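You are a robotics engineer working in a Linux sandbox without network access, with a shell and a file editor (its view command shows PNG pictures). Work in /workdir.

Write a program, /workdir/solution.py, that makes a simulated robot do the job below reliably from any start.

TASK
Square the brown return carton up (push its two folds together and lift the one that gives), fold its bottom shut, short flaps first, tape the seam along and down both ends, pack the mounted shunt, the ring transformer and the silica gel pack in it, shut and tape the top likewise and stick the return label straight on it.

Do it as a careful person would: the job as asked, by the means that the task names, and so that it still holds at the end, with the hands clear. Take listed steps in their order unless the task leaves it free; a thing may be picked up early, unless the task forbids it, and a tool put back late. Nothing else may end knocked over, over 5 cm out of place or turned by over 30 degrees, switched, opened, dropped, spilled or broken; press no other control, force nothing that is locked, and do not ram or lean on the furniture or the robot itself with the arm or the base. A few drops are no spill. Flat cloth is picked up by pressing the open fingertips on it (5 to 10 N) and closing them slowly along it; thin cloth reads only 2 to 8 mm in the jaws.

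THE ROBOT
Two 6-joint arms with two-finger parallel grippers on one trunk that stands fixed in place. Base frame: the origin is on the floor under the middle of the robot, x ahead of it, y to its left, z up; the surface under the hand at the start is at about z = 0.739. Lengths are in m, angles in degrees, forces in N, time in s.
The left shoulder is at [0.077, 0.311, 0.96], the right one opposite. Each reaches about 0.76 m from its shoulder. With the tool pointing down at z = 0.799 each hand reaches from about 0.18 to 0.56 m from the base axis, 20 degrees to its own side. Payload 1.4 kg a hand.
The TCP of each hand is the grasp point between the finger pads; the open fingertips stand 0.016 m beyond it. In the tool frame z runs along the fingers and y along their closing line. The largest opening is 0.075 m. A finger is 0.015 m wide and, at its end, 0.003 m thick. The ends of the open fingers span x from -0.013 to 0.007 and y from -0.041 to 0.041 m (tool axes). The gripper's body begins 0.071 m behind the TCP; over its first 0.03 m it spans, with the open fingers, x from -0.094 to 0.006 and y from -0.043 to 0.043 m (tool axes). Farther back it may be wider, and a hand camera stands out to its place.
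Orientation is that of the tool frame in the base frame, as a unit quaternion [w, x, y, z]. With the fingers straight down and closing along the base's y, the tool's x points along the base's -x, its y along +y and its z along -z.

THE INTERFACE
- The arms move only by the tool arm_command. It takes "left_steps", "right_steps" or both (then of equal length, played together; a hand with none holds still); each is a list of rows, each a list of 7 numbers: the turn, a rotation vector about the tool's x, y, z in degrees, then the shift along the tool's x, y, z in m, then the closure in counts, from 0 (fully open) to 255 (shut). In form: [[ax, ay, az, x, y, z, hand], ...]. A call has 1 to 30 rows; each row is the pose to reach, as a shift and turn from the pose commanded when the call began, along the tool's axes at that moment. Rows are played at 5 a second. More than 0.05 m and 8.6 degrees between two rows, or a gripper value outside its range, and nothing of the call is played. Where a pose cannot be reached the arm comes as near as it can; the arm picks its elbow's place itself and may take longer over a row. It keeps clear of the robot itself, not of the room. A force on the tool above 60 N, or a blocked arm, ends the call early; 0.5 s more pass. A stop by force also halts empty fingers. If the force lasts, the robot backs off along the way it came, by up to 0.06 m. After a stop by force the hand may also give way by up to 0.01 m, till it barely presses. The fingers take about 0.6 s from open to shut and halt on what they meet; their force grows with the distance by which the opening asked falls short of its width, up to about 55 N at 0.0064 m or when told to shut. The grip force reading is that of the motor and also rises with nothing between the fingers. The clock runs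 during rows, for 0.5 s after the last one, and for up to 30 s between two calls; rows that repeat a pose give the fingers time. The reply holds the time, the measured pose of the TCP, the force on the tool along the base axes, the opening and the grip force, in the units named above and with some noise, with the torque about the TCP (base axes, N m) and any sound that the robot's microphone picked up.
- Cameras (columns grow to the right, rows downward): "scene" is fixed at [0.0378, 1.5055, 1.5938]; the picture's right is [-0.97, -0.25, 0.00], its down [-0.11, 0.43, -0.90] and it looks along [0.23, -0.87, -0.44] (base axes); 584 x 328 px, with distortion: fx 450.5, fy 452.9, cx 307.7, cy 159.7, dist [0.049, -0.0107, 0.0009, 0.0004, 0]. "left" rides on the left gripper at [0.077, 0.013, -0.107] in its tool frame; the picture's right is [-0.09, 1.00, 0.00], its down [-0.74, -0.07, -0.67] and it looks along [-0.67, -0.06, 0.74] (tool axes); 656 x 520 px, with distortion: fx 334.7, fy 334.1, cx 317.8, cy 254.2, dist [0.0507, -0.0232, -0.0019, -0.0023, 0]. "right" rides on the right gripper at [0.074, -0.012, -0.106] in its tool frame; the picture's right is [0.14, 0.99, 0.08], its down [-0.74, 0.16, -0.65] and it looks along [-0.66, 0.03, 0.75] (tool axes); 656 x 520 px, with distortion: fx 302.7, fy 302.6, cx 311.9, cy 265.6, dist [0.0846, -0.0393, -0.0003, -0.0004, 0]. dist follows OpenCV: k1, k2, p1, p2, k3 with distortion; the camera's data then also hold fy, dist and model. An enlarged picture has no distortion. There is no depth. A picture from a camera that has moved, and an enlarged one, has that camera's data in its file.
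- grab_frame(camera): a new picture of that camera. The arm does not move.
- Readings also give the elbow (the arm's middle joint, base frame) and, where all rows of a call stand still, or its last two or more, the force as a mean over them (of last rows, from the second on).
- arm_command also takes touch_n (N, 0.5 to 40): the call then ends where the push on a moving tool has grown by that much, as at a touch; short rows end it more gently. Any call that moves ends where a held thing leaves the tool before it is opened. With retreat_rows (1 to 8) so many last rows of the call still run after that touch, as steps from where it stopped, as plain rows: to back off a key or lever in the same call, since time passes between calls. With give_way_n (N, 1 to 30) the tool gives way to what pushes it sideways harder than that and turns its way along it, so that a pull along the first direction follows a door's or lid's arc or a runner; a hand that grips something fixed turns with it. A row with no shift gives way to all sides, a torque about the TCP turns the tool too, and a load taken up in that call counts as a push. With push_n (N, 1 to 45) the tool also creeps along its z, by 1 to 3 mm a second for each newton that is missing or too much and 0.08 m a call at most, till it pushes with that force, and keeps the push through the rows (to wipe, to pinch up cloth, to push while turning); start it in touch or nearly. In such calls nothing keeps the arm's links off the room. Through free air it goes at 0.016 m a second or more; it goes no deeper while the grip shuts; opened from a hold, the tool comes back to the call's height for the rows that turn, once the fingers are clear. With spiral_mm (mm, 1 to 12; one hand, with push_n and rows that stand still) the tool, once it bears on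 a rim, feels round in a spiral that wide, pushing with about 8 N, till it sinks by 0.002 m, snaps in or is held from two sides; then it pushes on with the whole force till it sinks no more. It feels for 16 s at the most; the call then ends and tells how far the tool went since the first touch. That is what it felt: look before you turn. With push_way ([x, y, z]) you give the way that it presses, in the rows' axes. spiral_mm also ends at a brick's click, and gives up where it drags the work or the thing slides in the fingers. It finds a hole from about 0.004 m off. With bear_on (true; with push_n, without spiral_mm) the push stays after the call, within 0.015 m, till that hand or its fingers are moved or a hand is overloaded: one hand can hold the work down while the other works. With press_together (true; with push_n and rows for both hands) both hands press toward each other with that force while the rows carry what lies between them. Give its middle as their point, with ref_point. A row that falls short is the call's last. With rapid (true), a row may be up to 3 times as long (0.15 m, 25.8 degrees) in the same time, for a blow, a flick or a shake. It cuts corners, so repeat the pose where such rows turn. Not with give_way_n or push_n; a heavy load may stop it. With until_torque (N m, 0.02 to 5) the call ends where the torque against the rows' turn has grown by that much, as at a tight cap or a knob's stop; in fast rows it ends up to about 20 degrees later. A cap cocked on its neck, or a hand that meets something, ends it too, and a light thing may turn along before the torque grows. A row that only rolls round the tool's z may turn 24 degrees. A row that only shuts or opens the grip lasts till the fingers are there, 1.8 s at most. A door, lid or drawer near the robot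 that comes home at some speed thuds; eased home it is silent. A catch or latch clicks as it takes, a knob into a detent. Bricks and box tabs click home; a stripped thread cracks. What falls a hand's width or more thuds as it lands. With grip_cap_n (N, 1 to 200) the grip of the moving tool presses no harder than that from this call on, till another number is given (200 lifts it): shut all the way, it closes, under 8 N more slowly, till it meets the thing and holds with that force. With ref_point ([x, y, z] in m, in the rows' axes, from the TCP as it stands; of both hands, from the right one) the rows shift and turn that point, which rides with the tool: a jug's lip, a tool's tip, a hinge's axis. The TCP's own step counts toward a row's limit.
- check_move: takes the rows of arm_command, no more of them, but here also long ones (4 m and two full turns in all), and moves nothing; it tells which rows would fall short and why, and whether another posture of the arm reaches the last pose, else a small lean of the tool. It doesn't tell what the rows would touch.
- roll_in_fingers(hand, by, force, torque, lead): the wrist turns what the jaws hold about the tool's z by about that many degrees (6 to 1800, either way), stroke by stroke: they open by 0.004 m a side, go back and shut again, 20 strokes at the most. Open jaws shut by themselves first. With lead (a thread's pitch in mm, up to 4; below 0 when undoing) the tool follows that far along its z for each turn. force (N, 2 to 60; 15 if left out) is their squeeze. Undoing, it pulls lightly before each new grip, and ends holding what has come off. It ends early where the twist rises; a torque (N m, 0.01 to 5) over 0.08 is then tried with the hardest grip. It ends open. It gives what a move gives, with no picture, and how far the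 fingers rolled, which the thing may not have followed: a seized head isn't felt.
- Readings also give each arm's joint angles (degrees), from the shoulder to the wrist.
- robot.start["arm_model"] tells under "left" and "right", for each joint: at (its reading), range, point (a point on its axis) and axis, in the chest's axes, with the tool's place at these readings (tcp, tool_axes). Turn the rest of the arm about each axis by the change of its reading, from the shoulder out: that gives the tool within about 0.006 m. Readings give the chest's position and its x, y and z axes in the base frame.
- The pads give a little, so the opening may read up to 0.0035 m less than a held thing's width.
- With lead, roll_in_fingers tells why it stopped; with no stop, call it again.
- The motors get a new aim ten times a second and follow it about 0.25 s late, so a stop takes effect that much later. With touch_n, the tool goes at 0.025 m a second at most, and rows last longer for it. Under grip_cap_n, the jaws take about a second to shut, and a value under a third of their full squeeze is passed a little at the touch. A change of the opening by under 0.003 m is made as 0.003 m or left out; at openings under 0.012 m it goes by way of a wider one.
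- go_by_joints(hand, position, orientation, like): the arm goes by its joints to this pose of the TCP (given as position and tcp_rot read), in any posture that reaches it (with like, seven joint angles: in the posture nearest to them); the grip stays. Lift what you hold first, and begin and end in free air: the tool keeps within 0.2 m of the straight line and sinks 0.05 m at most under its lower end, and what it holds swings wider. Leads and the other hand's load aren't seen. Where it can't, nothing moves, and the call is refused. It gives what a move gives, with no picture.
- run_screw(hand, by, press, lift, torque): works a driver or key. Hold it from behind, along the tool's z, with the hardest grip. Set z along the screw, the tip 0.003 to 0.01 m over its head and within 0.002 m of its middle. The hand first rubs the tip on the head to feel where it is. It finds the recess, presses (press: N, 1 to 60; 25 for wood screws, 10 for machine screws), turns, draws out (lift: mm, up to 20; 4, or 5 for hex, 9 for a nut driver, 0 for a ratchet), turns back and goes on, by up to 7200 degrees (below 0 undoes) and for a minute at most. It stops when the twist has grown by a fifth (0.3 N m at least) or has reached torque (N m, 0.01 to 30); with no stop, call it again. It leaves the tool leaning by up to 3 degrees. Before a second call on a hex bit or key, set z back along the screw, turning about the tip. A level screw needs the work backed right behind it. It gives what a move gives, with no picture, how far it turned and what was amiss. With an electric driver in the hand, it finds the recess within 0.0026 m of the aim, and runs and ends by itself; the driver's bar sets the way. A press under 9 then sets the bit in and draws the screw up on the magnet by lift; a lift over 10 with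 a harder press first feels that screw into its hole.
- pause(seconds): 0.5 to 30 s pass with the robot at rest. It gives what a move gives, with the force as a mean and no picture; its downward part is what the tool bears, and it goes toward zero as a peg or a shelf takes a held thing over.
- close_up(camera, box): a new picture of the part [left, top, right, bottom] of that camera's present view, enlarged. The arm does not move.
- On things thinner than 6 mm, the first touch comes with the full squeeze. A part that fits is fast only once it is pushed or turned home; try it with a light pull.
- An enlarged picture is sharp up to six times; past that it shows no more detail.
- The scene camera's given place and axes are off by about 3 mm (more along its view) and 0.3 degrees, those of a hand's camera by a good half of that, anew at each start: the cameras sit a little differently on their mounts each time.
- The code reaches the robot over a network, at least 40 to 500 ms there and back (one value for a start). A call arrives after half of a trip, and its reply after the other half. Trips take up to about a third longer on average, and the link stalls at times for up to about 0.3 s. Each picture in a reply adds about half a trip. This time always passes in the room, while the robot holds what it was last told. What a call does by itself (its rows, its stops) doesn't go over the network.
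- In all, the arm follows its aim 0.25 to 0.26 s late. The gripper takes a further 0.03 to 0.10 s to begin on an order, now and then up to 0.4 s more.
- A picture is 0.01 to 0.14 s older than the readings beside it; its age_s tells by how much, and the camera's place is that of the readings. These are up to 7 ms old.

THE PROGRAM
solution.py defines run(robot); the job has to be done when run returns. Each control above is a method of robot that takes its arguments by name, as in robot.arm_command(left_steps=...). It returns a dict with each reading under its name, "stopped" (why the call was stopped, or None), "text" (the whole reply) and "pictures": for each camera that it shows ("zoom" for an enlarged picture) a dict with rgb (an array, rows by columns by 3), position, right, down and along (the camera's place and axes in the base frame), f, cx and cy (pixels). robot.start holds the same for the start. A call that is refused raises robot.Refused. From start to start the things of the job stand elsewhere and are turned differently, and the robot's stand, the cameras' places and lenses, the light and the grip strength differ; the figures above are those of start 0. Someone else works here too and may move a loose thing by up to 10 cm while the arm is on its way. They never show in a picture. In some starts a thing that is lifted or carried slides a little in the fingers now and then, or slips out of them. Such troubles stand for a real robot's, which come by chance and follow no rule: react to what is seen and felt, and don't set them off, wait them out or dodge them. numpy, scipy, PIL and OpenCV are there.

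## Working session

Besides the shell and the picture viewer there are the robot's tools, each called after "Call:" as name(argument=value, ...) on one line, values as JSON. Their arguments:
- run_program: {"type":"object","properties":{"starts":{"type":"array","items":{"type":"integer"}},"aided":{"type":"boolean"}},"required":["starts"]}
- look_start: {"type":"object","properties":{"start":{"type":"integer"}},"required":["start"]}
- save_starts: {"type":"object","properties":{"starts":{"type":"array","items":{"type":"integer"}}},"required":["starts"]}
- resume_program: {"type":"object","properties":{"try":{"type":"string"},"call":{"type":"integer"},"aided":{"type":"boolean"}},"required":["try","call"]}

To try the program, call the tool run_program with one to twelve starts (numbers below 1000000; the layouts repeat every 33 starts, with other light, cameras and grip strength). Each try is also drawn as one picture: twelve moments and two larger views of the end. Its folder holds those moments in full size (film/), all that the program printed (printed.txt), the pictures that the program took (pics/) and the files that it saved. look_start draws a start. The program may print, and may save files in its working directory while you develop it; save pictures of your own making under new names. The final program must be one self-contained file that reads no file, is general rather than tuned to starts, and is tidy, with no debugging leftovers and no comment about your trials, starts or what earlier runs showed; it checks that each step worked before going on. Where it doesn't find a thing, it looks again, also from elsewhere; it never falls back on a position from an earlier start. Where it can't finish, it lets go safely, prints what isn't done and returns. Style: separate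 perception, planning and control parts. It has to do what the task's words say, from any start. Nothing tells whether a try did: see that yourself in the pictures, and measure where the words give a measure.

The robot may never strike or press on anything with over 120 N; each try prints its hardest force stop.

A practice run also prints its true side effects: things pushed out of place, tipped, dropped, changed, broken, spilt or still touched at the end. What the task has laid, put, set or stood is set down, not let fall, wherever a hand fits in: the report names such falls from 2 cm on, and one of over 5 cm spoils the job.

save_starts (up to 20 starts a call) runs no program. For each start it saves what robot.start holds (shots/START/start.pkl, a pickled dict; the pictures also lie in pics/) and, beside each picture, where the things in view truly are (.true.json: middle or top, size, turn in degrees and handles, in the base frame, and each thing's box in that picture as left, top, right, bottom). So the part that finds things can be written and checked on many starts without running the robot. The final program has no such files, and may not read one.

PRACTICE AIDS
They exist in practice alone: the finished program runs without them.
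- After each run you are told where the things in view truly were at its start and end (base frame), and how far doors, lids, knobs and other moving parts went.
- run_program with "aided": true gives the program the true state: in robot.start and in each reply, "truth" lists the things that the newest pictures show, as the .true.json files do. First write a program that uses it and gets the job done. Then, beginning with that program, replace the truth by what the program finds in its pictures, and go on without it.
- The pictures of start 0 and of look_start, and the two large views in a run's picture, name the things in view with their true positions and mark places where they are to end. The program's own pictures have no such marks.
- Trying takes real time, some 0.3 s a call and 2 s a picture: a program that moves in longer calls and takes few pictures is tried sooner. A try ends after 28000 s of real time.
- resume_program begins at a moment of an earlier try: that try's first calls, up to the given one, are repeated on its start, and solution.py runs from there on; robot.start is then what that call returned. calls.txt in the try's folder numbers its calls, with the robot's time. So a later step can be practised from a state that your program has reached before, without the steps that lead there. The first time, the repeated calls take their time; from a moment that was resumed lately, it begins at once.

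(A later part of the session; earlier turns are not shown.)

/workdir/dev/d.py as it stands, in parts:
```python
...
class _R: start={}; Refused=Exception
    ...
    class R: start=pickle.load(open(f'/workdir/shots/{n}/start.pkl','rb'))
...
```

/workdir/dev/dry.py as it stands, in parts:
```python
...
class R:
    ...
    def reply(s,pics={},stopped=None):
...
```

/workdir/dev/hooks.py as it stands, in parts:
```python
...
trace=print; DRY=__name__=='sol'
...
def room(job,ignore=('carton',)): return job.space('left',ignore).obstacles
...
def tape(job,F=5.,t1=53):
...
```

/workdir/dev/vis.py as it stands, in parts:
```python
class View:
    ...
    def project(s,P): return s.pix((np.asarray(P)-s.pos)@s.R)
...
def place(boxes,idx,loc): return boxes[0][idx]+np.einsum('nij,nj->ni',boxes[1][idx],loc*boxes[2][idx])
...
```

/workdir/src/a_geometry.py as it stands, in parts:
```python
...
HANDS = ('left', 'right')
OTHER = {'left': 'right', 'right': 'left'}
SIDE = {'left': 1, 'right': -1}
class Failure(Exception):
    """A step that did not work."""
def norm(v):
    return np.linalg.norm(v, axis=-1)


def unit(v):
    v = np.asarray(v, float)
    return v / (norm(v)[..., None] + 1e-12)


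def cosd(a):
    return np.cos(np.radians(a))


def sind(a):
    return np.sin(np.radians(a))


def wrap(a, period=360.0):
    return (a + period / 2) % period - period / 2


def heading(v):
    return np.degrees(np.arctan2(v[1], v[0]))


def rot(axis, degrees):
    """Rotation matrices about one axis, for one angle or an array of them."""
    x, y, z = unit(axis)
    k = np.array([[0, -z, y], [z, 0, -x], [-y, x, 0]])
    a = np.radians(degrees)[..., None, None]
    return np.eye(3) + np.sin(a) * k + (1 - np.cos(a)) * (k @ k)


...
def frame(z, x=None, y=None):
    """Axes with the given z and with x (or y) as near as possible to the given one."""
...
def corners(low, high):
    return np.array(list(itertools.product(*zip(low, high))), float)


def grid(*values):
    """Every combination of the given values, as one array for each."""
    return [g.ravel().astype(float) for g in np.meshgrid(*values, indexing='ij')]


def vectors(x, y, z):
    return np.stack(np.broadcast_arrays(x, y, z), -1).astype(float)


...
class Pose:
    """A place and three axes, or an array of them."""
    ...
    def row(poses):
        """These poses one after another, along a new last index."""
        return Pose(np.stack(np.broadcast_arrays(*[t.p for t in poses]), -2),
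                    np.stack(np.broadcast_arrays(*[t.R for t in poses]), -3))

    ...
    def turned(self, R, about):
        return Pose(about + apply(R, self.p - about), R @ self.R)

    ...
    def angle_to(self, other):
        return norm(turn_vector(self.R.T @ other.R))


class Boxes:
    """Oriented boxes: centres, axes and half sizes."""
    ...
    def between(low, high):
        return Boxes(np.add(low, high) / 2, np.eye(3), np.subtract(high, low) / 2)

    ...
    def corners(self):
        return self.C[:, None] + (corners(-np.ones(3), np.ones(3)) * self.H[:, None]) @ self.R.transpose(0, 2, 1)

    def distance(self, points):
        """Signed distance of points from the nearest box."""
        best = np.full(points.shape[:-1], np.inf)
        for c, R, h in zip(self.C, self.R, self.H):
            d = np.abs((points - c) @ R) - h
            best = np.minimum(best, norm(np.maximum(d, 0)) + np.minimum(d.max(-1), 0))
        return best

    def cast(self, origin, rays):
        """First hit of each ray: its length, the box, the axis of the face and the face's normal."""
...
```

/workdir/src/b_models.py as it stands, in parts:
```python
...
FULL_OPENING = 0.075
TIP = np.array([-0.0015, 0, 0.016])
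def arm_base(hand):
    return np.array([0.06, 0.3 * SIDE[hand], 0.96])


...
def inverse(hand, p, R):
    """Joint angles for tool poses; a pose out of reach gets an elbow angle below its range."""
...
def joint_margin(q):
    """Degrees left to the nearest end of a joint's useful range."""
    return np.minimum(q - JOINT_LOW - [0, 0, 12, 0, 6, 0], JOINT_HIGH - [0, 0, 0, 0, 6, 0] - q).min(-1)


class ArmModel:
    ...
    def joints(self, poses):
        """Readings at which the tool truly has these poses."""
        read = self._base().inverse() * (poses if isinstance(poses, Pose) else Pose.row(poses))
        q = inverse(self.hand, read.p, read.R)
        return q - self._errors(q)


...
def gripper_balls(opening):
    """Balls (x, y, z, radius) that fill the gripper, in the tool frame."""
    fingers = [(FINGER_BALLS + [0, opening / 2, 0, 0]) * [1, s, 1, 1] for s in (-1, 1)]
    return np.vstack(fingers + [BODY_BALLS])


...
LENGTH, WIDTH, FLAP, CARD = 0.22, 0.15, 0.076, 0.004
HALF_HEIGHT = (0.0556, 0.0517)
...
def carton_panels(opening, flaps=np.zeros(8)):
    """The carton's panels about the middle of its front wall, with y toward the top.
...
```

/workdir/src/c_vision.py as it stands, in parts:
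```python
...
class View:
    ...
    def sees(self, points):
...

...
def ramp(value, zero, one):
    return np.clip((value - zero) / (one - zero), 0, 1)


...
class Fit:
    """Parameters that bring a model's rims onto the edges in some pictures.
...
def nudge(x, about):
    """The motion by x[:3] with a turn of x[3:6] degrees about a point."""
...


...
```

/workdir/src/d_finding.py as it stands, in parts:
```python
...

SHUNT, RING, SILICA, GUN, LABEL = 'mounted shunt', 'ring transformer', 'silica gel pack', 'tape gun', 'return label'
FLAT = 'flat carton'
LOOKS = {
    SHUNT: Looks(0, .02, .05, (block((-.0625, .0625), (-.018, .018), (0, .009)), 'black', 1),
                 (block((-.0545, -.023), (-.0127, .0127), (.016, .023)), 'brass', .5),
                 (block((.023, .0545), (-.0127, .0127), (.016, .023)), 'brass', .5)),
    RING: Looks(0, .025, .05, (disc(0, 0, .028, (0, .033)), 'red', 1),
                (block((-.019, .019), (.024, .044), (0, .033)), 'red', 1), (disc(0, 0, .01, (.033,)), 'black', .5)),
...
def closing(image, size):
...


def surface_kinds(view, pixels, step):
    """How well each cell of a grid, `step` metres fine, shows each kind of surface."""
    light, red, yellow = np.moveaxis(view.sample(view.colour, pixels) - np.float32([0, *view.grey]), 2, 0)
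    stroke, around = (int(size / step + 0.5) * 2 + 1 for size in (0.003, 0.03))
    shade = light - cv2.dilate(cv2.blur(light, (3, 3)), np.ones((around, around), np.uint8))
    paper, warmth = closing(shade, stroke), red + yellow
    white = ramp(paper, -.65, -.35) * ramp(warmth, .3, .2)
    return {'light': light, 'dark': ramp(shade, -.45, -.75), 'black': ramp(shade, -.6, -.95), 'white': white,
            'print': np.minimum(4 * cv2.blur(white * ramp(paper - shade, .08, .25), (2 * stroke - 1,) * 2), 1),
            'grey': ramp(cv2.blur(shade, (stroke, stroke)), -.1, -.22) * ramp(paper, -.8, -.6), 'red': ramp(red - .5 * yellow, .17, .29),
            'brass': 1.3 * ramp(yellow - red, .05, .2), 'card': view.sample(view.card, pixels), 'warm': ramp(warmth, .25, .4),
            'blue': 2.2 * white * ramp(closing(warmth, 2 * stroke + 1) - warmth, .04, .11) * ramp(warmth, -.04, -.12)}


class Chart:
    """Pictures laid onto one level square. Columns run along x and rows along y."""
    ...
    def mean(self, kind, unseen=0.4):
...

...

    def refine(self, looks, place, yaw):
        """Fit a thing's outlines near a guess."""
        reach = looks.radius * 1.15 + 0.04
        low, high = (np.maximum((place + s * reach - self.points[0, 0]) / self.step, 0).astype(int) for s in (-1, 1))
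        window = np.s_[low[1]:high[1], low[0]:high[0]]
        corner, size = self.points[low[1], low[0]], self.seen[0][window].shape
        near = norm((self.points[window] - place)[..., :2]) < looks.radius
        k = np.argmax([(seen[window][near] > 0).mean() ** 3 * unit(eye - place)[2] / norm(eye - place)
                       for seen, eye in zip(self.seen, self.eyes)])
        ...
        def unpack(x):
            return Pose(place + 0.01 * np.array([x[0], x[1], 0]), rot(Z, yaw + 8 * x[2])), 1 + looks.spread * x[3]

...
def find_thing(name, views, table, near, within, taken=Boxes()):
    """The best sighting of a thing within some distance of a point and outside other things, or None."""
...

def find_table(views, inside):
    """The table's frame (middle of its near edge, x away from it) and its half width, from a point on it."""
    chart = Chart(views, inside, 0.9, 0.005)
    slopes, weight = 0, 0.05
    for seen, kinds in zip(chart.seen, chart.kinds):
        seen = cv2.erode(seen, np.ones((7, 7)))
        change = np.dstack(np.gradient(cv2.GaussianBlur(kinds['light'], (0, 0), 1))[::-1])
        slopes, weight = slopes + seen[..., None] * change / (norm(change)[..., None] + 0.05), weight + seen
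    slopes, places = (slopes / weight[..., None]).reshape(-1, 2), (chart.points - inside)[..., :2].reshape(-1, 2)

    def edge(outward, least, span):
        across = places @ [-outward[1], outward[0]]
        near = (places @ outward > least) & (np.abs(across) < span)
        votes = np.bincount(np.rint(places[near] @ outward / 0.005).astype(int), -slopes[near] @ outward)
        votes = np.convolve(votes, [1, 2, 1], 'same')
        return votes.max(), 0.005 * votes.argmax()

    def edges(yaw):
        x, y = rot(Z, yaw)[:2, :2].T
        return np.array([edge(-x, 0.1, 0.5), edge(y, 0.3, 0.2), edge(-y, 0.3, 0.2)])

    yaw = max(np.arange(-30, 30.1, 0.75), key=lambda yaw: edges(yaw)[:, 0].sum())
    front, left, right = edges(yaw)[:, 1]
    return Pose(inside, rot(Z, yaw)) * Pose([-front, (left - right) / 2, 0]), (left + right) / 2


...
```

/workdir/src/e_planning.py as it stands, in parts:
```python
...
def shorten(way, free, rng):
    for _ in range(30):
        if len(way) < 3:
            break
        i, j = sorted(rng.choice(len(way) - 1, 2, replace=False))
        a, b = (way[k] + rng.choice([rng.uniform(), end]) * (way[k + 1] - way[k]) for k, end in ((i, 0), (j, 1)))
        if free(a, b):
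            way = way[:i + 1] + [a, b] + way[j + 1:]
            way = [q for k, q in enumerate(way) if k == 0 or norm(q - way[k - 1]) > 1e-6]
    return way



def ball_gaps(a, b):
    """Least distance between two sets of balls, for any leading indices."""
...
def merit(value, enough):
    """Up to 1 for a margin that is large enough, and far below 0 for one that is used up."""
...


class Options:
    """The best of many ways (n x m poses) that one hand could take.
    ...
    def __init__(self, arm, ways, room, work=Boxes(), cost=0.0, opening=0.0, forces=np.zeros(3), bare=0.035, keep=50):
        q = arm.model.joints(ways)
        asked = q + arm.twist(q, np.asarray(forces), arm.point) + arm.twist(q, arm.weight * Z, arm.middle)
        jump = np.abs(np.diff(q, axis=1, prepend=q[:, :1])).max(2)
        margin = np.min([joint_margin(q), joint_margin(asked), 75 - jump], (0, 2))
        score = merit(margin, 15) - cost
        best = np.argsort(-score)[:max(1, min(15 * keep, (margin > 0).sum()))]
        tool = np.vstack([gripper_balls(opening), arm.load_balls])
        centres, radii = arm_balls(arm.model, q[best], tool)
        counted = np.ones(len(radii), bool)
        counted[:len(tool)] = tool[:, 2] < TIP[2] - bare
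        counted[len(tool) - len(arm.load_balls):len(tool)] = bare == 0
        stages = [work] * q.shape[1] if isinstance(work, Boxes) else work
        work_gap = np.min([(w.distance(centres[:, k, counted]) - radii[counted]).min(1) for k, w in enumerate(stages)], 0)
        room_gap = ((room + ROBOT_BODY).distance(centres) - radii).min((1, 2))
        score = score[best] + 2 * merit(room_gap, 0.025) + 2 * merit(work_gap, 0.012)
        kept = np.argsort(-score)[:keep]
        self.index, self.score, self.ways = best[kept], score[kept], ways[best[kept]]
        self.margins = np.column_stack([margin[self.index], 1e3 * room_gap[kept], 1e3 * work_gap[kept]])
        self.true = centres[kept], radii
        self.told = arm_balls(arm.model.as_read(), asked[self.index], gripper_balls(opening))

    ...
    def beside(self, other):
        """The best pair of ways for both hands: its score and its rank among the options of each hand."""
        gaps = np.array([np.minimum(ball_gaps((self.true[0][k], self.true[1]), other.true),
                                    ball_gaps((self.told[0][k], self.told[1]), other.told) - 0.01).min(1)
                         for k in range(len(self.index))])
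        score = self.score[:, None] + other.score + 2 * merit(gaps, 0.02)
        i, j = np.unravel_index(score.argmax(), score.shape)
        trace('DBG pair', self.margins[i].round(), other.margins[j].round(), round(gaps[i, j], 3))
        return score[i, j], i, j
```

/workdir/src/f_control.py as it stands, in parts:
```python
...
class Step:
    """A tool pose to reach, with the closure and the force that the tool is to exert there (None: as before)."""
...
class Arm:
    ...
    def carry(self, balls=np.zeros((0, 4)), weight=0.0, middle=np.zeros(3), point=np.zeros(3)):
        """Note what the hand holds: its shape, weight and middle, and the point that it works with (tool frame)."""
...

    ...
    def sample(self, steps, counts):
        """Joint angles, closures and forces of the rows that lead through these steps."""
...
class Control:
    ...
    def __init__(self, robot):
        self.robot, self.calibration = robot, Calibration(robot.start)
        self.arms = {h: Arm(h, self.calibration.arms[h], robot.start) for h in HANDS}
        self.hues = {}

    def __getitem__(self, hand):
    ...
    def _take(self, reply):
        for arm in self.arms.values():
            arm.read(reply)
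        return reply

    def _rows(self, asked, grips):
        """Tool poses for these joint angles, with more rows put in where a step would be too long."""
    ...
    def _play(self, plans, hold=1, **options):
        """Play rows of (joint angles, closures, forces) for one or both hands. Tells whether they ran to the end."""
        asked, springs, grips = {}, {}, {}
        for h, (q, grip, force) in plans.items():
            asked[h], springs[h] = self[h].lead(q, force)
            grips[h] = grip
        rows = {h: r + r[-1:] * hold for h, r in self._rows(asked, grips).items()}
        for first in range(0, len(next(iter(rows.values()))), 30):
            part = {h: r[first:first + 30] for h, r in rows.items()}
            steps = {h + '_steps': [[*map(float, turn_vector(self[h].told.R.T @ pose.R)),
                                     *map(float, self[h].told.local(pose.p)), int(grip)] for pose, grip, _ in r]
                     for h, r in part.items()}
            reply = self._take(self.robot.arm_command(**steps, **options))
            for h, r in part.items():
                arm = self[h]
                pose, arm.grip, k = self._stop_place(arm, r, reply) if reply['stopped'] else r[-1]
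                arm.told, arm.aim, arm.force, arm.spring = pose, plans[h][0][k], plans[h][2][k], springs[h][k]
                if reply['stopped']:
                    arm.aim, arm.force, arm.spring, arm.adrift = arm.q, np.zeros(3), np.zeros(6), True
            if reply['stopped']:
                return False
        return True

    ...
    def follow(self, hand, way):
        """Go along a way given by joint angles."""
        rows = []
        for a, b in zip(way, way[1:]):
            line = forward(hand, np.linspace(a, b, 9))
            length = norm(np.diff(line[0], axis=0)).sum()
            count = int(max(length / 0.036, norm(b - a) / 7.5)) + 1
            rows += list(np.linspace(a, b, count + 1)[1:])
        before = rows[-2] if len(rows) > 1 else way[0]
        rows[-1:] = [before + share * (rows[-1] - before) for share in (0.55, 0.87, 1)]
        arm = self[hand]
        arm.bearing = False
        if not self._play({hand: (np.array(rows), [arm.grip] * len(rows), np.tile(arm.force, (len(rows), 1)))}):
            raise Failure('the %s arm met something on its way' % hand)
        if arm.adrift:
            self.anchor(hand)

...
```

```bash
cd /workdir && mkdir -p old && cp -r src old/src_061 && cp dev/hooks.py dev/d.py dev/dry.py dev/tail.py old/ && cat >> src/b_models.py <<'E'
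BOTTOM, TOP = 0, 1


class Carton:
    """The pose of the carton's front wall, how far its walls are opened, and the angles of its flaps."""

    def __init__(self, pose, opening=2.0, flaps=np.zeros(8)):
        self.pose, self.opening, self.flaps = pose, opening, np.array(flaps, float)
        self.panels = carton_panels(opening, flaps).at(pose)
        self.middle = self.panels.C[:4].mean(0)
        self.upper_end = None if abs(pose.R[2, 1]) < 0.7 else int(pose.R[2, 1] > 0)

    def moved(self, motion):
        return Carton(motion * self.pose, self.opening, self.flaps)

    def slide(self, place, turn):
        """The level motion that turns the carton and brings its middle over a place."""
        return Pose().turned(rot(Z, turn), self.middle) + (place - self.middle) * [1, 1, 0]

    def resting(self, table):
        return self.moved(Pose((table - self.panels.corners()[..., 2].min()) * Z))

    def folded(self, sides, angle):
        """The same with these flaps of the upper end at another angle."""
        flaps = self.flaps.copy()
        flaps[4 * self.upper_end + np.array(sides)] = angle
        return Carton(self.pose, self.opening, flaps)

    def upper_flaps(self):
        return self.flaps[4 * self.upper_end:][:4]

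    def outward(self, side):
        return -self.panels.R[side, :, 2]

    def side(self, way, among=range(4)):
        return max(among, key=lambda k: self.outward(k) @ way)

    def lid(self, yaw):
        """The middle of the upper end, with x along the seam as near as possible to a heading."""
        x = self.pose.R[:, 0] * np.sign(cosd(heading(self.pose.R[:, 0]) - yaw))
        return Pose(self.middle + HALF_HEIGHT[0] * Z, frame(Z, x=x))


SHUNT, RING, SILICA, GUN, LABEL = 'mounted shunt', 'ring transformer', 'silica gel pack', 'tape gun', 'return label'
GOODS = (SHUNT, RING, SILICA)
ROLLER = np.array([.1415, -.0505, 0])


def ring_of_balls(x, y, z, radius, ball):
    return [[x + radius * cosd(a), y + radius * sind(a), z, ball] for a in range(0, 360, 60)]


class Build:
    """A kind of loose thing: its boxes and balls, its weight, and where, how wide and how hard it is gripped."""

    def __init__(self, hand, boxes, balls=(), weight=0.0, spot=np.zeros(3), width=0.0, squeeze=200, turns=(0,)):
        self.hand, self.boxes, self.balls = hand, sum((Boxes.between(*b) for b in boxes), Boxes()), np.reshape(balls, (-1, 4))
        self.weight, self.spot, self.width, self.squeeze, self.turns = weight, np.array(spot), width, squeeze, turns


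BUILDS = {
    SHUNT: Build('left', [([-.0625, -.018, 0], [.0625, .018, .031])], [[x, 0, .016, .019] for x in np.linspace(-.048, .048, 5)],
                 2.0, [0, 0, .006], .036, 40),
    RING: Build('left', [([-.028, -.028, 0], [.028, .044, .036])], ring_of_balls(0, 0, .018, .01, .02) + [[0, .028, .018, .02]],
                1.5, [0, 0, .008], .056, 30, (-40, -20, 0, 20, 40)),
    SILICA: Build('left', [([-.0425, -.026, 0], [.0425, .026, .028])],
                  [[x, y, .014, .016] for x in (-.028, 0, .028) for y in (-.012, .012)], 0.5, [0, 0, .008], .052, 6),
    GUN: Build('right', [([-.154, -.029, -.022], [-.02, -.006, .022]), ([-.02, -.046, -.029], [.088, .062, .029]),
                         ([.088, -.063, -.029], [.154, -.02, .027])],
               [[x, -.0175, 0, .024] for x in (-.135, -.1, -.065, -.03)] + ring_of_balls(.034, .008, 0, .028, .031)
               + [[.105, -.04, 0, .027], [.135, -.045, 0, .027]], 4.2, [-.05, -.0175, -.0115], .022),
    LABEL: Build('right', [([-.06, -.04, -.075], [.06, .085, 0]), ([-.038, -.057, -.004], [.038, -.04, 0])])}


class Thing:
    """A loose thing as it was last seen or put. `grip` is the tool's pose on it while it is held."""

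    def __init__(self, name, pose, scale=1.0):
        self.name, self.build, self.hand = name, BUILDS[name], BUILDS[name].hand
        self.pose, self.home, self.scale, self.grip = pose, pose, scale, None

    def boxes(self):
        boxes = self.build.boxes
        return Boxes(boxes.C * self.scale, boxes.R, boxes.H * self.scale).at(self.pose)

    def balls(self):
        return self.build.balls * self.scale

    def width(self):
        return self.build.width * self.scale


E
python3 - <<'E'
s=open('/workdir/src/d_finding.py').read()
s=s.replace("SHUNT, RING, SILICA, GUN, LABEL = 'mounted shunt', 'ring transformer', 'silica gel pack', 'tape gun', 'return label'\n","")
s=s.replace("def refine(self, looks, place, yaw):","def refine(self, looks, place, yaw, scale=1.0):").replace("1 + looks.spread * x[3]","scale + looks.spread * x[3]")
s=s.replace("ramp(cv2.blur(shade, (stroke, stroke)), -.1, -.22)","ramp(cv2.blur(shade, (stroke, stroke)), -.08, -.18)").replace("ramp(paper - shade, .08, .25)","ramp(paper - shade, .06, .2)")
s=s.replace('''def find_table(views''','''def confirm_thing(thing, view):
    """A sighting of a thing close to where it is taken to be, or None."""
    looks = LOOKS[thing.name]
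    chart = Chart([view], thing.pose.p + looks.top * Z, 1.15 * looks.radius + 0.04, 0.001)
    if not chart.eyes:
        return None
    sighting = chart.refine(looks, thing.pose.p, heading(thing.pose.R[:, 0]), thing.scale)
    return sighting if sighting.match > 0.6 and sighting.visible > 0.15 else None


def find_table(views''')
s+='''# ======================================================================== perception: the carton's state


def find_flat_carton(view, table, near):
    """The flat carton's pose. The slots between its flaps are off centre and tell which way round it lies."""
    sighting = find_thing(FLAT, [view], table, near, 0.35)
    if sighting is None or sighting.visible < 0.7 or sighting.match < 0.8:
        return None
    slots = vectors(np.arange(0.03, 0.05, 0.001)[:, None], np.outer([-1, 1], np.arange(0.065, 0.125, 0.003)).ravel(), 0.009)
    light, found = np.ascontiguousarray(view.colour[..., 0]), []
    for turn in (0.0, 180.0):
        pose = sighting.pose.turned(rot(Z, turn), Carton(sighting.pose).middle)
        fit = Fit([view], lambda x: [Carton(nudge(x, view.pose.p) * pose).panels], [.015] * 3 + [3] * 3)
        points = (nudge(fit.x, view.pose.p) * pose)(slots)
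        darkness = view.sample(closing(light, 15) - light, view.project(points)) * view.sees(points)
        found.append((darkness.mean(1).max(), pose))
    (faint, _), (clear, pose) = sorted(found, key=lambda f: f[0])
    return pose if clear > 1.5 * faint + 0.03 else None


def search_carton(views, carton, within, turns):
    """The carton slid to where its outline covers the most card and tape."""
    steps = np.linspace(-within, within, 15)
    x, y, turn = grid(steps, steps, turns)
    motions = carton.slide(carton.middle + vectors(x, y, 0), turn)
    points = motions[:, None](carton.panels.corners().reshape(-1, 3))
    scores = np.zeros(len(x))
    for view in views:
        warm = ramp((view.colour[..., 1:] - view.grey).sum(2) / view.tint.sum(), .4, .7)
        gain = cv2.resize((warm - 0.5) * view.free, None, fx=0.25, fy=0.25, interpolation=cv2.INTER_AREA)
        for k, pixels in enumerate(view.project(points).astype(np.int32)):
            inside = cv2.fillConvexPoly(np.zeros(gain.shape, np.uint8), cv2.convexHull(pixels), 1, shift=2)
            scores[k] += gain[inside > 0].sum()
    return carton.moved(motions[scores.argmax()])


def fit_carton(views, carton, shift=0.015, shear=5.0, bend=5.0):
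    """The carton's state fitted to the edges in some pictures, and that fit."""
    upper = np.repeat([carton.upper_end == BOTTOM, carton.upper_end != BOTTOM], 4)

    def state(x):
        flaps = carton.flaps.copy()
        flaps[upper] += x[4:8]
        return Carton(carton.slide(carton.middle + [x[0], x[1], 0], x[2]) * carton.pose, carton.opening + x[3], flaps)

    def model(x):
        panels = state(x).panels
        return [panels.at(Pose(camera_error)) for camera_error in x[8:].reshape(-1, 3)]

    spread = [shift, shift, 400 * shift, shear] + [bend] * 4 + [0.0015] * 3 * len(views)
    fit = max((Fit(views, model, spread, seed=seed) for seed in range(2)), key=lambda f: f.share)
    return state(fit.x), fit


def taped_share(views, carton, points):
    """The share of these points on the carton that show tape, or None if too few of them are in view."""
    taped, seen = np.zeros(len(points), bool), np.zeros(len(points), bool)
    for view in views:
        length, _, _, face = carton.panels.cast(view.pose.p, points - view.pose.p)
        clear = view.sees(points) & (length > 0.97) & ((face * unit(view.pose.p - points)).sum(1) > 0.3)
        hue = view.sample(view.colour, view.project(points))[:, 1:] - view.grey
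        taped, seen = taped | clear & (hue.sum(1) > 1.3 * view.tint.sum()), seen | clear
    return taped.sum() / seen.sum() if seen.mean() > 0.6 else None


'''
open('/workdir/src/d_finding.py','w').write(s)

s=open('/workdir/src/e_planning.py').read()
s=s.replace("return way\n\n\n\ndef ball_gaps","return way\n\n\ndef ball_gaps")
s=s.replace("""        kept = np.argsort(-score)[:keep]
""","""        self.scores = np.full(len(q), -np.inf)
        self.scores[best] = np.where((margin[best] > 0) & (np.minimum(room_gap, work_gap) > -0.002), score, -np.inf)
        kept = np.argsort(-score)[:keep]
""")
s=s.replace("""the tool is to exert at the stages.\"\"\"""","""the tool is to exert at the stages.
    `index`, `score` and `ways` list the best ones; `scores` rates all, with minus infinity for those that won't do.\"\"\"""")
s=s.replace("""        trace('DBG pair', self.margins[i].round(), other.margins[j].round(), round(gaps[i, j], 3))
        return score[i, j], i, j
""","""        self.gap = gaps[i, j]
        return score[i, j], i, j


""")
open('/workdir/src/e_planning.py','w').write(s)

s=open('/workdir/src/f_control.py').read()
s=s.replace("""        self.hues = {}
""","""        self.hues, self.sounds = {}, ''
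""")
s=s.replace("""            arm.read(reply)
        return reply
""","""            arm.read(reply)
        self.sounds += str(reply.get('heard', ''))
        return reply
""")
s=s.replace("""        if not self._play({hand: (np.array(rows), [arm.grip] * len(rows), np.tile(arm.force, (len(rows), 1)))}):
            raise Failure('the %s arm met something on its way' % hand)
""","""        self._play({hand: (np.array(rows), [arm.grip] * len(rows), np.tile(arm.force, (len(rows), 1)))})
""")
s=s.replace("""            if reply['stopped']:
                return False
        return True
""","""            if reply['stopped'] and 'touch_n' in options:
                return False
            if reply['stopped']:
                raise Failure('a move was stopped: ' + reply['stopped'])
        return True
""")
open('/workdir/src/f_control.py','w').write(s)
E
git mv 2>/dev/null; mv src/f_control.py src/g_control.py; rm src/g_job.py
cat > src/f_plans.py <<'E'
# ======================================================================== planning: the moves of the job

DOWN = frame(-Z, x=-X)
ACROSS, ASLANT = -90.0, -32.0


def tips(points, R, sink=0.003):
    """Tool poses whose fingertips reach a little beyond these points."""
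    return Pose(points, R) * Pose(sink * Z - TIP)


def best_of(plans, what):
    """Of several (options, ...) the one with the best way."""
    plan = max(plans, key=lambda p: p[0].score[0])
    if plan[0].margins[0, 0] < -3:
        raise Failure('no arm can ' + what)
    return plan


def best_pair(options):
    """For each hand the rank of the way that goes best with the other hand's."""
    _, right, left = options['right'].beside(options['left'])
    return {'left': left, 'right': right}


class Grips:
    """The tool poses with which a thing can be taken. Askew jaws turn it as they close, to the pose `held`."""

    def __init__(self, thing):
        build = thing.build
        self.askew, lean, side, turn = grid((0, -15, 15, -30, 30), range(-45, 31, 5), (0, 180), build.turns)
        spot = build.spot * thing.scale + np.outer(0.007 * np.abs(sind(lean)), Z)
        self.held, self.taken = (tips(spot, rot(Z, side + turn + a) @ rot(Y, -lean) @ frame(-Z, x=X), 0) for a in (0, self.askew))
        self.cost = np.abs(self.askew) / 20 + np.abs(lean) / 100 + np.abs(turn) / 100
        self.opening = min(thing.width() + 0.035, FULL_OPENING)


def reach_options(cell, thing, poses, opening, cost=0.0):
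    """Ways straight down to tool poses at the table."""
    return Options(cell.bot[thing.hand], Pose.row([poses + 0.06 * Z, poses]), cell.room(thing.name, 'table'),
                   cell.table_box(), cost, opening, bare=0.03)


def grip_scores(cell, thing, grips):
    """How good each grip is where the thing lies now."""
    balls = gripper_balls(grips.opening)
    bulk = thing.build.boxes[1:].distance(grips.taken[:, None](balls[:, :3])) - balls[:, 3]
    cost = grips.cost + 1000 * np.maximum(-0.003 - bulk.min(1), 0)
    return reach_options(cell, thing, thing.pose * grips.taken, grips.opening, cost).scores


def plan_parking(cell, thing, grips, now, wanted, zone):
    """A grip for now and a free place outside a zone from where one of the wanted grips can follow."""
    arm, balls = cell.bot[thing.hand], thing.balls()
    x, y, yaw = grid(np.arange(0.05, 0.46, 0.025), np.arange(-0.55, 0.56, 0.025), range(0, 360, 15))
    places = cell.desk * Pose(vectors(x, y, thing.pose.p[2] - cell.table), rot(Z, yaw))
    places = places[norm((places.p - arm_base(thing.hand))[:, :2]) < 0.62]
    centres = places[:, None](balls[:, :3])
    gap = ((cell.room(thing.name, 'table') + cell.off_table() + zone).distance(centres) - balls[:, 3]).min(1)
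    places, gap = places[gap > 0.008], gap[gap > 0.008]
    if not len(gap):
        raise Failure('there is no free place for the ' + thing.name)

    def best_grips(scores):
        some = np.argsort(-scores)[:min(30, np.isfinite(scores).sum())]
        margin = joint_margin(arm.model.joints(places[:, None] * grips.held[some] + 0.03 * Z))
        total = scores[some] + 2 * merit(margin, 25)
        return some[total.argmax(1)], total.max(1)

    (first, a), (second, b) = best_grips(now), best_grips(wanted)
    score = a + b + merit(gap, 0.04) - 2 * norm(places.p - thing.pose.p)
    few = np.argsort(-score)[:400]
    score = score[few] + sum(reach_options(cell, thing, places[few] * grips.held[k[few]], grips.opening).scores
                             for k in (first, second))
    if not np.isfinite(score.max()):
        raise Failure('the %s cannot be set down within reach' % thing.name)
    return first[few[score.argmax()]], places[few[score.argmax()]]


def plan_pull(cell, thing, force):
    """A fingertip pressed on a far thing draws it nearer."""
    arm, boxes = cell.bot[thing.hand], thing.boxes()
    out = heading(thing.pose.p - arm_base(thing.hand))
    way, lean, spin = grid(range(-60, 61, 20), range(30, 76, 5), range(0, 360, 30))
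    pull = -0.09 * rot(Z, out + way)[..., 0]
    top = boxes.C[0] + boxes.H[0, 2] * Z - 0.012 * rot(Z, out)[:, 0]
    tip = tips(top, rot(Z, out) @ rot(Y, -lean) @ DOWN @ rot(Z, spin))
    free = (cell.room(thing.name, 'table') + cell.off_table()).distance(boxes.C[0] + pull)
    options = Options(arm, Pose.row([tip + 0.03 * Z, tip, tip + pull, tip + pull + 0.04 * Z]), cell.room(thing.name),
                      cost=np.abs(way) / 100 - 2 * merit(free, 0.08), forces=np.outer([0, 1, 1, 0], -force * Z))
    return best_of([(options,)], 'reach the ' + thing.name)[0].ways[0]


def plan_flat_place(cell):
    """The flat carton where both hands can square it, with as little as possible in the way."""
    carton, plans = cell.carton, []
    for x, y, yaw in zip(*grid((0, 0.02), (0.03, 0.06, 0.09, 0.12), (-70, -80, -90, -100))):
        target = Carton(Pose([cell.lying_spot[0] + x, y, carton.pose.p[2]], rot(Z, yaw)))
        zone = flat_zone(carton, target)
        cost = norm(target.middle - carton.middle) / 0.1 + carton.pose.angle_to(target.pose) / 40
        cost += sum((5 if t.name == LABEL else 1) * in_zone(t, zone) for t in cell.things.values())
        rim = target.panels.corners()
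        cost += 100 * max(0, 0.005 - cell.desk.local(rim)[..., 0].min()) + 100 * max(0, 0.02 - cell.fixed.distance(rim).min())
        plans.append((cost, target))
    return min(plans, key=lambda p: p[0])[1]


def flat_zone(carton, target):
    """What the flat carton sweeps on its way, and the room for the hand that lifts its fold."""
    turn = wrap(heading(target.pose.R[:, 0]) - heading(carton.pose.R[:, 0]))
    sheet = Boxes.between([-.11, -.13, -.01], [.26, .13, .1]).at(carton.pose)
    return sum((sheet.at(carton.slide(carton.middle + s * (target.middle - carton.middle), s * turn))
                for s in np.linspace(0, 1, 9)), Boxes.between([.26, -.1, -.01], [.34, .05, .1]).at(target.pose))


def in_zone(thing, zone):
    boxes = thing.boxes()
    rims = np.linspace(boxes.corners(), np.roll(boxes.corners(), 3, 1), 7)
    return zone.distance(rims).min() < 0.003


def plan_drag(cell, place, turn, force):
    """Ways for two fingertips that press on the flat carton's flaps and slide it."""
    carton, options = cell.carton, {}
    motions = [carton.slide(carton.middle + s * (place - carton.middle), s * turn) for s in np.linspace(0, 1, 5)]
    for hand in HANDS:
        x, y, lean, way, spin = grid((0.09, 0.13), (-0.09, 0.09), (0, 15, 30), range(0, 360, 60), range(0, 360, 45))
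        tip = carton.pose * tips(vectors(0.075 - SIDE[hand] * x, y, 0.01), rot(Z, way) @ rot(Y, lean) @ rot(Z, spin) @ DOWN)
        ways = Pose.row([tip + 0.04 * Z] + [m * tip for m in motions] + [motions[-1] * tip + 0.04 * Z])
        cell.bot[hand].carry(point=TIP)
        options[hand] = Options(cell.bot[hand], ways, cell.room('carton', 'table'), cost=lean / 60 - 3 * x,
                                forces=np.outer([0, 1, 1, 1, 1, 1, 0], -force * Z))
    return {hand: options[hand].ways[rank] for hand, rank in best_pair(options).items()}


def plan_squaring(cell):
    """The left fingertip before the ledge of the lower flap, and the right one before the fold that gives."""
    pose = cell.carton.pose
    stop = pose * tips([.02, -.142, .0085], frame(cosd(60) * Y - sind(60) * Z, x=-X), 0)
    axes = frame(-cosd(32) * X - sind(32) * Z, x=-Y)
    return stop, pose * tips([.27, -.04, .003], axes, 0) * Pose(np.sign(axes[2, 1]) * FULL_OPENING / 2 * Y)


def fold_arc(carton, lifter, angles):
    return [lifter + carton.pose.R @ [WIDTH * (cosd(a) - 1) - 0.013, 0, WIDTH * (sind(a) - sind(2))] for a in angles]


def plan_stand_up(cell, end, yaws):
    """A pinch on the uppermost flap of the lying carton that rolls this end to the top."""
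    carton, panels, plans = cell.carton, cell.carton.panels, []
    flap = 4 + 4 * end + panels.C[4 + 4 * end:8 + 4 * end, 2].argmax()
    inward = carton.pose.R[:, 1] * (1 - 2 * end)
    start = Pose(carton.middle, frame(Z, x=inward))
    local, shares = panels.at(start.inverse()), np.linspace(0, 1, 8)
    spin, dip, slant, along = grid((0, 180), (0, 10, 20), range(-60, 61, 15), (-.03, 0, .03))
    pinches = [Pose(local.C[flap] + vectors(-.018, along, 0),
                    rot(Z, slant) @ rot(Y, dip * max(0, 1 - 3 * s)) @ frame(X, y=Z) @ rot(Z, spin)) for s in shares]
    for hand, yaw in itertools.product(HANDS, yaws):
        turn = wrap(yaw - heading(inward) - 90 * (flap % 2 == 0), 180)
        way = [carton.slide(start.p + s * (cell.spot - start.p), turn * s * s) * start * Pose(R=rot(Y, 90 * s)) for s in shares]
        way = [w + (cell.table + 0.015 * (0 < s < 1) - local.at(w).corners()[..., 2].min()) * Z for w, s in zip(way, shares)]
        tool = [w * pinch for w, pinch in zip(way, pinches)]
        cost = dip / 60 + np.abs(slant) / 240 + 8 * np.abs(along) + abs(yaw - yaws[0]) / 100
        options = Options(cell.bot[hand], Pose.row([tool[0] - 0.045 * inward] + tool + [tool[-1] + 0.045 * Z]),
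                          cell.room('carton'), cost=cost, opening=0.04)
        plans.append((options, hand, way[-1] * start.inverse()))
    options, hand, motion = best_of(plans, 'stand the carton up')
    return hand, options.ways[0], motion


def flap_pinches(carton, side, alongs):
    """Tool poses that pinch a standing flap from above, their lean and place along it, and the other panels."""
    flap = 4 + 4 * carton.upper_end + side
    up = carton.panels.R[flap, :, 1] * (2 * carton.upper_end - 1)
    right = np.cross(Z, carton.outward(side))
    spin, lean, along = grid((0, 180), range(-60, 61, 10), alongs)
    across = np.cross(up, right)
    poses = Pose(carton.panels.C[flap] + 0.018 * up + np.outer(along, right), rot(across, lean) @ frame(-up, y=across) @ rot(Z, spin))
    return poses, lean, along, carton.panels[np.arange(12) != flap]


def plan_turn(cell, place, yaw, lift):
    """A pinch on a standing long flap that takes the carton to a place and heading."""
    carton, plans = cell.carton, []
    turn = wrap(yaw - heading(carton.pose.R[:, 0]), 180)
    motions = [carton.slide(carton.middle + s * (place - carton.middle), s * turn) for s in np.linspace(0, 1, 5)]
    for hand, side in itertools.product(HANDS, (0, 2)):
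        pinch, lean, along, others = flap_pinches(carton, side, (-.06, -.03, 0, .03, .06))
        ways = Pose.row([pinch + 0.045 * Z, pinch] + [m * pinch + lift * Z for m in motions] + [motions[-1] * pinch])
        plans.append((Options(cell.bot[hand], ways, cell.room('carton'), [others] * 2 + [others.at(m) for m in motions + motions[-1:]],
                              np.abs(lean) / 200 + 3 * np.abs(along), 0.04, bare=0), hand))
    options, hand = best_of(plans, 'turn the carton')
    return hand, options.ways[0], motions[-1]


class Push:
    """Fingertips that fold one of the upper flaps inward, as far as `last` degrees."""

    def __init__(self, carton, side, last, opening, aside=np.zeros(3)):
        self.hinge, self.out = carton.panels.C[side] + HALF_HEIGHT[side % 2] * Z, carton.outward(side)
        self.first, self.last, self.opening, self.aside = carton.upper_flaps()[side], last, opening, aside
        self.inset = 0.012 * (side % 2 == 0)
        if opening:
            spin, *self.leans, tilt = grid((0, 180), range(-10, 61, 5), range(-25, 50, 5), [0])
        else:
            spin, *self.leans, tilt = grid(range(0, 360, 30), range(0, 51, 10), range(0, 41, 10), range(-45, 46, 15))
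        self.axes = rot(self.out, tilt) @ frame(-Z, x=self.out) @ rot(Z, spin)
        self.carton, self.side = carton, side

    def normal(self, angle):
        return sind(angle) * Z + cosd(angle) * self.out

    def step(self, angle, force=0.0, force_angle=0.0, gap=0.006):
        point = self.hinge + (0.06 - self.inset * angle / 90) * self.normal(angle + 90) + gap * self.normal(angle)
        lean = self.leans[0] + (self.leans[1] - self.leans[0]) * angle / self.last
        pose = tips(point + self.aside * (0.2 + 0.8 * ramp(angle, 110, 50)), rot(np.cross(Z, self.out), lean) @ self.axes)
        return Step(pose, force=-force * self.normal(force_angle))

    def stages(self):
        angles = np.linspace(self.first, self.last, 6)
        return [self.first, *angles], [self.step(self.first, gap=0.03)] + [self.step(a, 5.0, a) for a in angles]

    def options(self, cell, hand):
        angles, steps = self.stages()
        sides = [self.side] if self.side % 2 else [0, 2]
        cell.bot[hand].carry(point=TIP)
        return Options(cell.bot[hand], Pose.row([s.pose for s in steps]), cell.room('carton'),
                       [self.carton.folded(sides, a).panels for a in angles], np.abs(np.subtract(*self.leans)) / 200,
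                       self.opening, np.array([s.force for s in steps]))

    def choose(self, index):
        self.axes, self.leans = self.axes[index], [lean[index] for lean in self.leans]

    def read(self, arm, drift):
        """The flap's angle, and how far from its hinge the fingertips are."""
        line = arm.pose(TIP - 0.003 * Z) - self.hinge - drift
        inward, up = -line @ self.out, line[2]
        radius = max(np.hypot(inward, up), 0.01)
        return wrap(np.degrees(np.arctan2(inward, up) + np.arcsin(0.006 / radius)) - 90) + 90, radius


def plan_short_flap(cell, side):
    """The hand that folds a short flap, its push, and the other hand's pinch on the near long flap."""
    carton = cell.carton
    hand, near = 'left' if carton.outward(side)[1] > 0 else 'right', carton.side(-X, (0, 2))
    push = Push(carton, side, 152, FULL_OPENING, 0.02 * carton.outward(near))
    pinch, lean, along, others = flap_pinches(carton, near, SIDE[hand] * np.array([.05, .07, .085]))
    options = {hand: push.options(cell, hand), OTHER[hand]: Options(
        cell.bot[OTHER[hand]], Pose.row([pinch + 0.045 * Z] + [pinch] * 6), cell.room('carton'), others,
        np.abs(SIDE[hand] * lean - 45) / 60 - 10 * np.abs(along), 0.04, [-s.force * [1, 1, 0] for s in push.stages()[1]], bare=0)}
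    ranks = best_pair(options)
    push.choose(options[hand].index[ranks[hand]])
    return hand, push, options[OTHER[hand]].ways[ranks[OTHER[hand]]]


def plan_long_flaps(cell):
    left = cell.carton.side(cell.carton.lid(ASLANT).R[:, 1], (0, 2))
    pushes = {'left': Push(cell.carton, left, 93, 0), 'right': Push(cell.carton, 2 - left, 93, FULL_OPENING)}
    options = {hand: push.options(cell, hand) for hand, push in pushes.items()}
    for hand, rank in best_pair(options).items():
        pushes[hand].choose(options[hand].index[rank])
    return pushes


def seam_of(carton):
    """The middle of the shut seam, with x the way the tape is laid."""
    return carton.lid(ASLANT + 180) + CARD / 2 * Z


def plan_hold(cell, opening, force):
    """The left fingers come down astride the seam and hold both long flaps."""
    seam = seam_of(cell.carton)
    lean, spin = grid((26, 32, 38), (0, 180))
    ways = Pose.row([seam * tips([0.04, 0, z], rot(Y, lean) @ DOWN @ rot(Z, spin)) for z in (0.078, 0.033, 0.002)])
    options = Options(cell.bot['left'], ways, cell.room('carton'), cost=np.abs(lean - 32) / 30, opening=opening,
                      forces=np.outer([0, .5, 1], -force * Z))
    return best_of([(options,)], 'hold the flaps down')[0].ways[0]


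def gun_at(x, z, tilt):
    """The gun in the seam's frame with its roller at a point; at tilt 0 its nose points down."""
    return Pose([x, 0, z], rot(Y, float(tilt)) @ np.column_stack([-Z, -X, Y])) * Pose(-ROLLER)


FAR_TILT = 53
SECOND_HALF = [(-.06, .012, 0), (0, .012, 10), (.05, .012, 20), (.1, .012, 35), (.126, .012, FAR_TILT), (.126, -.055, FAR_TILT)]
SECOND_HALF_FORCES = np.array([[0, 0, -5]] * 4 + [[0, 0, 0], [-5, 0, 0]])


def taping_scores(grips):
    """The gun is held with the hand's camera toward its nose and the fingers leaning a little that way."""
    lean = np.degrees(np.arcsin(grips.held.R[:, 0, 2]))
    fit = (grips.askew == 0) & (grips.held.R[:, 0, 0] > 0) & (np.abs(lean - 12.5) < 4)
    return np.where(fit, 5 - np.abs(lean - 15) / 20, -np.inf)


def plan_steady(cell, seam, grip, force):
    """Where the left fingertip holds the carton, beside the tape and clear of the gun."""
    gun = seam * Pose.row([gun_at(*stage) for stage in SECOND_HALF]) * grip
    x, way, dip, spin = grid((-.04, 0, .04), range(90, 151, 10), (35, 45, 55, 65), range(0, 360, 30))
    tip = seam * tips(vectors(x, -.06, .003), rot(Z, way) @ rot(Y, 90 + dip) @ rot(Z, spin))
    options = {'right': Options(cell.bot['right'], gun[None], cell.room('carton'), opening=0.022, forces=SECOND_HALF_FORCES @ seam.R.T),
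               'left': Options(cell.bot['left'], Pose.row([tip + 0.04 * Z] + [tip] * 5), cell.room('carton'), cell.carton.panels,
                               forces=np.outer([0, 1, 1, 1, 1, 1], -force * Z), bare=0.02, keep=200)}
    return tip[options['left'].index[best_pair(options)['left']]]


def plan_tip_over(cell, force):
    """Two finger pads take the long walls near a top corner and tip the carton over its far short edge.

    Gives each hand's way and pad, the direction from the right pad to the left one, and the carton's motion."""
    carton = cell.carton
    start = Pose(carton.middle, carton.lid(ASLANT).R)
    local, left = carton.panels.at(start.inverse()), start.R[:, 1]
    shares = np.array([0, 0, .17, .33, .5, .67, .83, 1, 1])
    gaps = np.array([.025, 0, 0, 0, 0, 0, 0, 0, .025])
    edge = np.array([LENGTH / 2 + CARD, 0, cell.table - start.p[2]])
    way = [start * (Pose().turned(rot(Y, 90 * s), edge) - 0.2 * min(1.7 * s, 1) * X) for s in shares]
    tilt, roll, lag, finger = grid((40, 50, 60, 70), range(-100, 21, 10), (0, 15, 30, 45), (1, -1))
    pads, options = TIP + np.outer(finger, Y) * FULL_OPENING / 2, {}
    for hand, s in SIDE.items():
        ways = Pose.row([w * Pose([-.09, s * (.091 + gap), .034], rot(Y, roll + lag * ramp(share, .17, .67) - 90 * share)
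                                  @ rot(X, -s * tilt) @ frame(-Z, y=s * Y) @ rot(Z, 90 - 90 * finger)) * Pose(-pads)
                         for w, gap, share in zip(way, gaps, shares)])
        cell.bot[hand].carry(point=TIP)
        options[hand] = Options(cell.bot[hand], ways, cell.room('carton'), [local.at(w) for w in way], -lag / 150,
                                FULL_OPENING, np.outer(gaps == 0, -s * force * left), bare=0)
    plans = {hand: (options[hand].ways[rank] - 0.012 * SIDE[hand] * left, pads[options[hand].index[rank]])
             for hand, rank in best_pair(options).items()}
    return plans, left, way[-1] * start.inverse()


def packing_options(cell, thing, grips, packed):
    """Ways down into the carton, the grip that each needs and where it leaves the thing."""
    arm, floor = cell.bot[thing.hand], cell.carton.lid(ACROSS) - (HALF_HEIGHT[0] + HALF_HEIGHT[1] - CARD / 2) * Z
    grip, x, y, yaw, side, pitch = grid(np.flatnonzero((grips.askew == 0) & (grips.held.R[:, 2, 2] < -0.89)),
                                        np.linspace(-.05, .05, 11), (-.027, -.02, .02, .027), (-8, 0, 8), (0, 180), (0, 8))
    held, balls = grips.held[grip.astype(int)], thing.balls()
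    level = rot(Z, -np.degrees(np.arctan2(held.R[:, 1, 0], held.R[:, 0, 0])))
    rise = thing.boxes().H[0].max() * sind(pitch)
    places = floor * Pose(vectors(x, y, rise), rot(Z, side + yaw) @ rot(Y, -pitch) @ level)
    tool = places * held
    beside = (packed.distance(places[:, None](balls[:, :3])) - balls[:, 3]).min(1)
    outward = np.abs(y) / 0.027 + (thing.name != SHUNT) * np.abs(x) / 0.03
    cost = pitch / 20 + np.abs(yaw) / 40 - outward - np.minimum(beside / 0.01, 1)
    options = Options(arm, Pose.row([tool + 0.205 * Z, tool + 0.06 * Z, tool]), cell.room('carton', 'table', thing.name),
                      cell.carton.panels[[0, 1, 2, 3, 8, 9, 10, 11]], cost, thing.width() + 0.012, keep=len(grip))
    return options, grip.astype(int), places


class LabelPlan:
    """A pinch on the label's overhang with which it can be peeled off and laid along one of the top flaps."""

    def __init__(self, cell, label):
        arm = cell.bot[label.hand]
        first, self.dip, self.slant, self.spin, side, turn = grid((0, 10, 20, 30, 40, 50), (35, 45, 55), range(-45, 46, 15),
                                                                  (0, 180), (1, -1), (90, -90))
        self.place = seam_of(cell.carton) * Pose(vectors(0, 0.031 * side, 0), rot(Z, turn))
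        self.pinch = self.tool(first, 0, 0.016 * sind(first))
        at = label.pose * self.pinch
        peel = Options(arm, Pose.row([at * Pose(-0.04 * Z), at, at + 0.1 * Z]), cell.room(LABEL), label.boxes(),
                       np.abs(first - 20) / 80 + np.abs(self.slant) / 100, 0.03, keep=len(first))
        lay = Options(arm, Pose.row(self.laying() + [self.parting(*stage) for stage in self.PARTING]), cell.room('carton'),
                      cell.carton.panels, self.dip / 80, 0.012, keep=len(first))
        scores = peel.scores + lay.scores
        if not np.isfinite(scores.max()):
            raise Failure('the label cannot be taken to the carton')
        for name in ('dip', 'slant', 'spin', 'place', 'pinch'):
            setattr(self, name, getattr(self, name)[scores.argmax()])

    def tool(self, dip, y, z):
        return tips(vectors(0, y - 0.043, z), rot(X, -dip) @ rot(Z, self.slant) @ frame(Y, y=Z) @ rot(Z, self.spin), 0)

    def laying(self):
        """The free end comes down first."""
        y, z = 0.1 - 0.1 * cosd(self.dip + 10), 0.1 * sind(self.dip + 10)
        return [self.place * self.tool(self.dip, *at) for at in ((y, z + 0.025), (y, z), (0.009, 0.04), (0.002, 0.018))]

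    PARTING = ((85, 0.012, 0.018, 0), (95, 0.045, 0.012, 0.035), (105, 0.045, 0, 0.035), (105, 0.045, 0, FULL_OPENING))

    def parting(self, dip, y, z, opening):
        """The finger on the printed side is at this point, while the one on the glue draws off."""
        return self.place * self.tool(float(dip), y, z) * Pose(np.multiply.outer(-cosd(self.spin) * opening / 2, Y))


def plan_dabs(cell, place, force):
    """Fingertip presses along the label."""
    plans = []
    for hand in HANDS:
        lean, way, spin = grid((0, 15, 30), range(0, 360, 60), range(0, 360, 45))
        axes = rot(Z, way) @ rot(Y, lean) @ rot(Z, spin) @ DOWN
        ways = Pose.row([place * tips([0, y, 0.003], axes) for y in np.linspace(0.048, -0.048, 7)])
        plans.append((Options(cell.bot[hand], ways, cell.room('carton'), cost=lean / 30, forces=-force * Z), hand))
    options, hand = best_of(plans, 'press the label on')
    return hand, options.ways[0]


E
```

```text
(no output)
```

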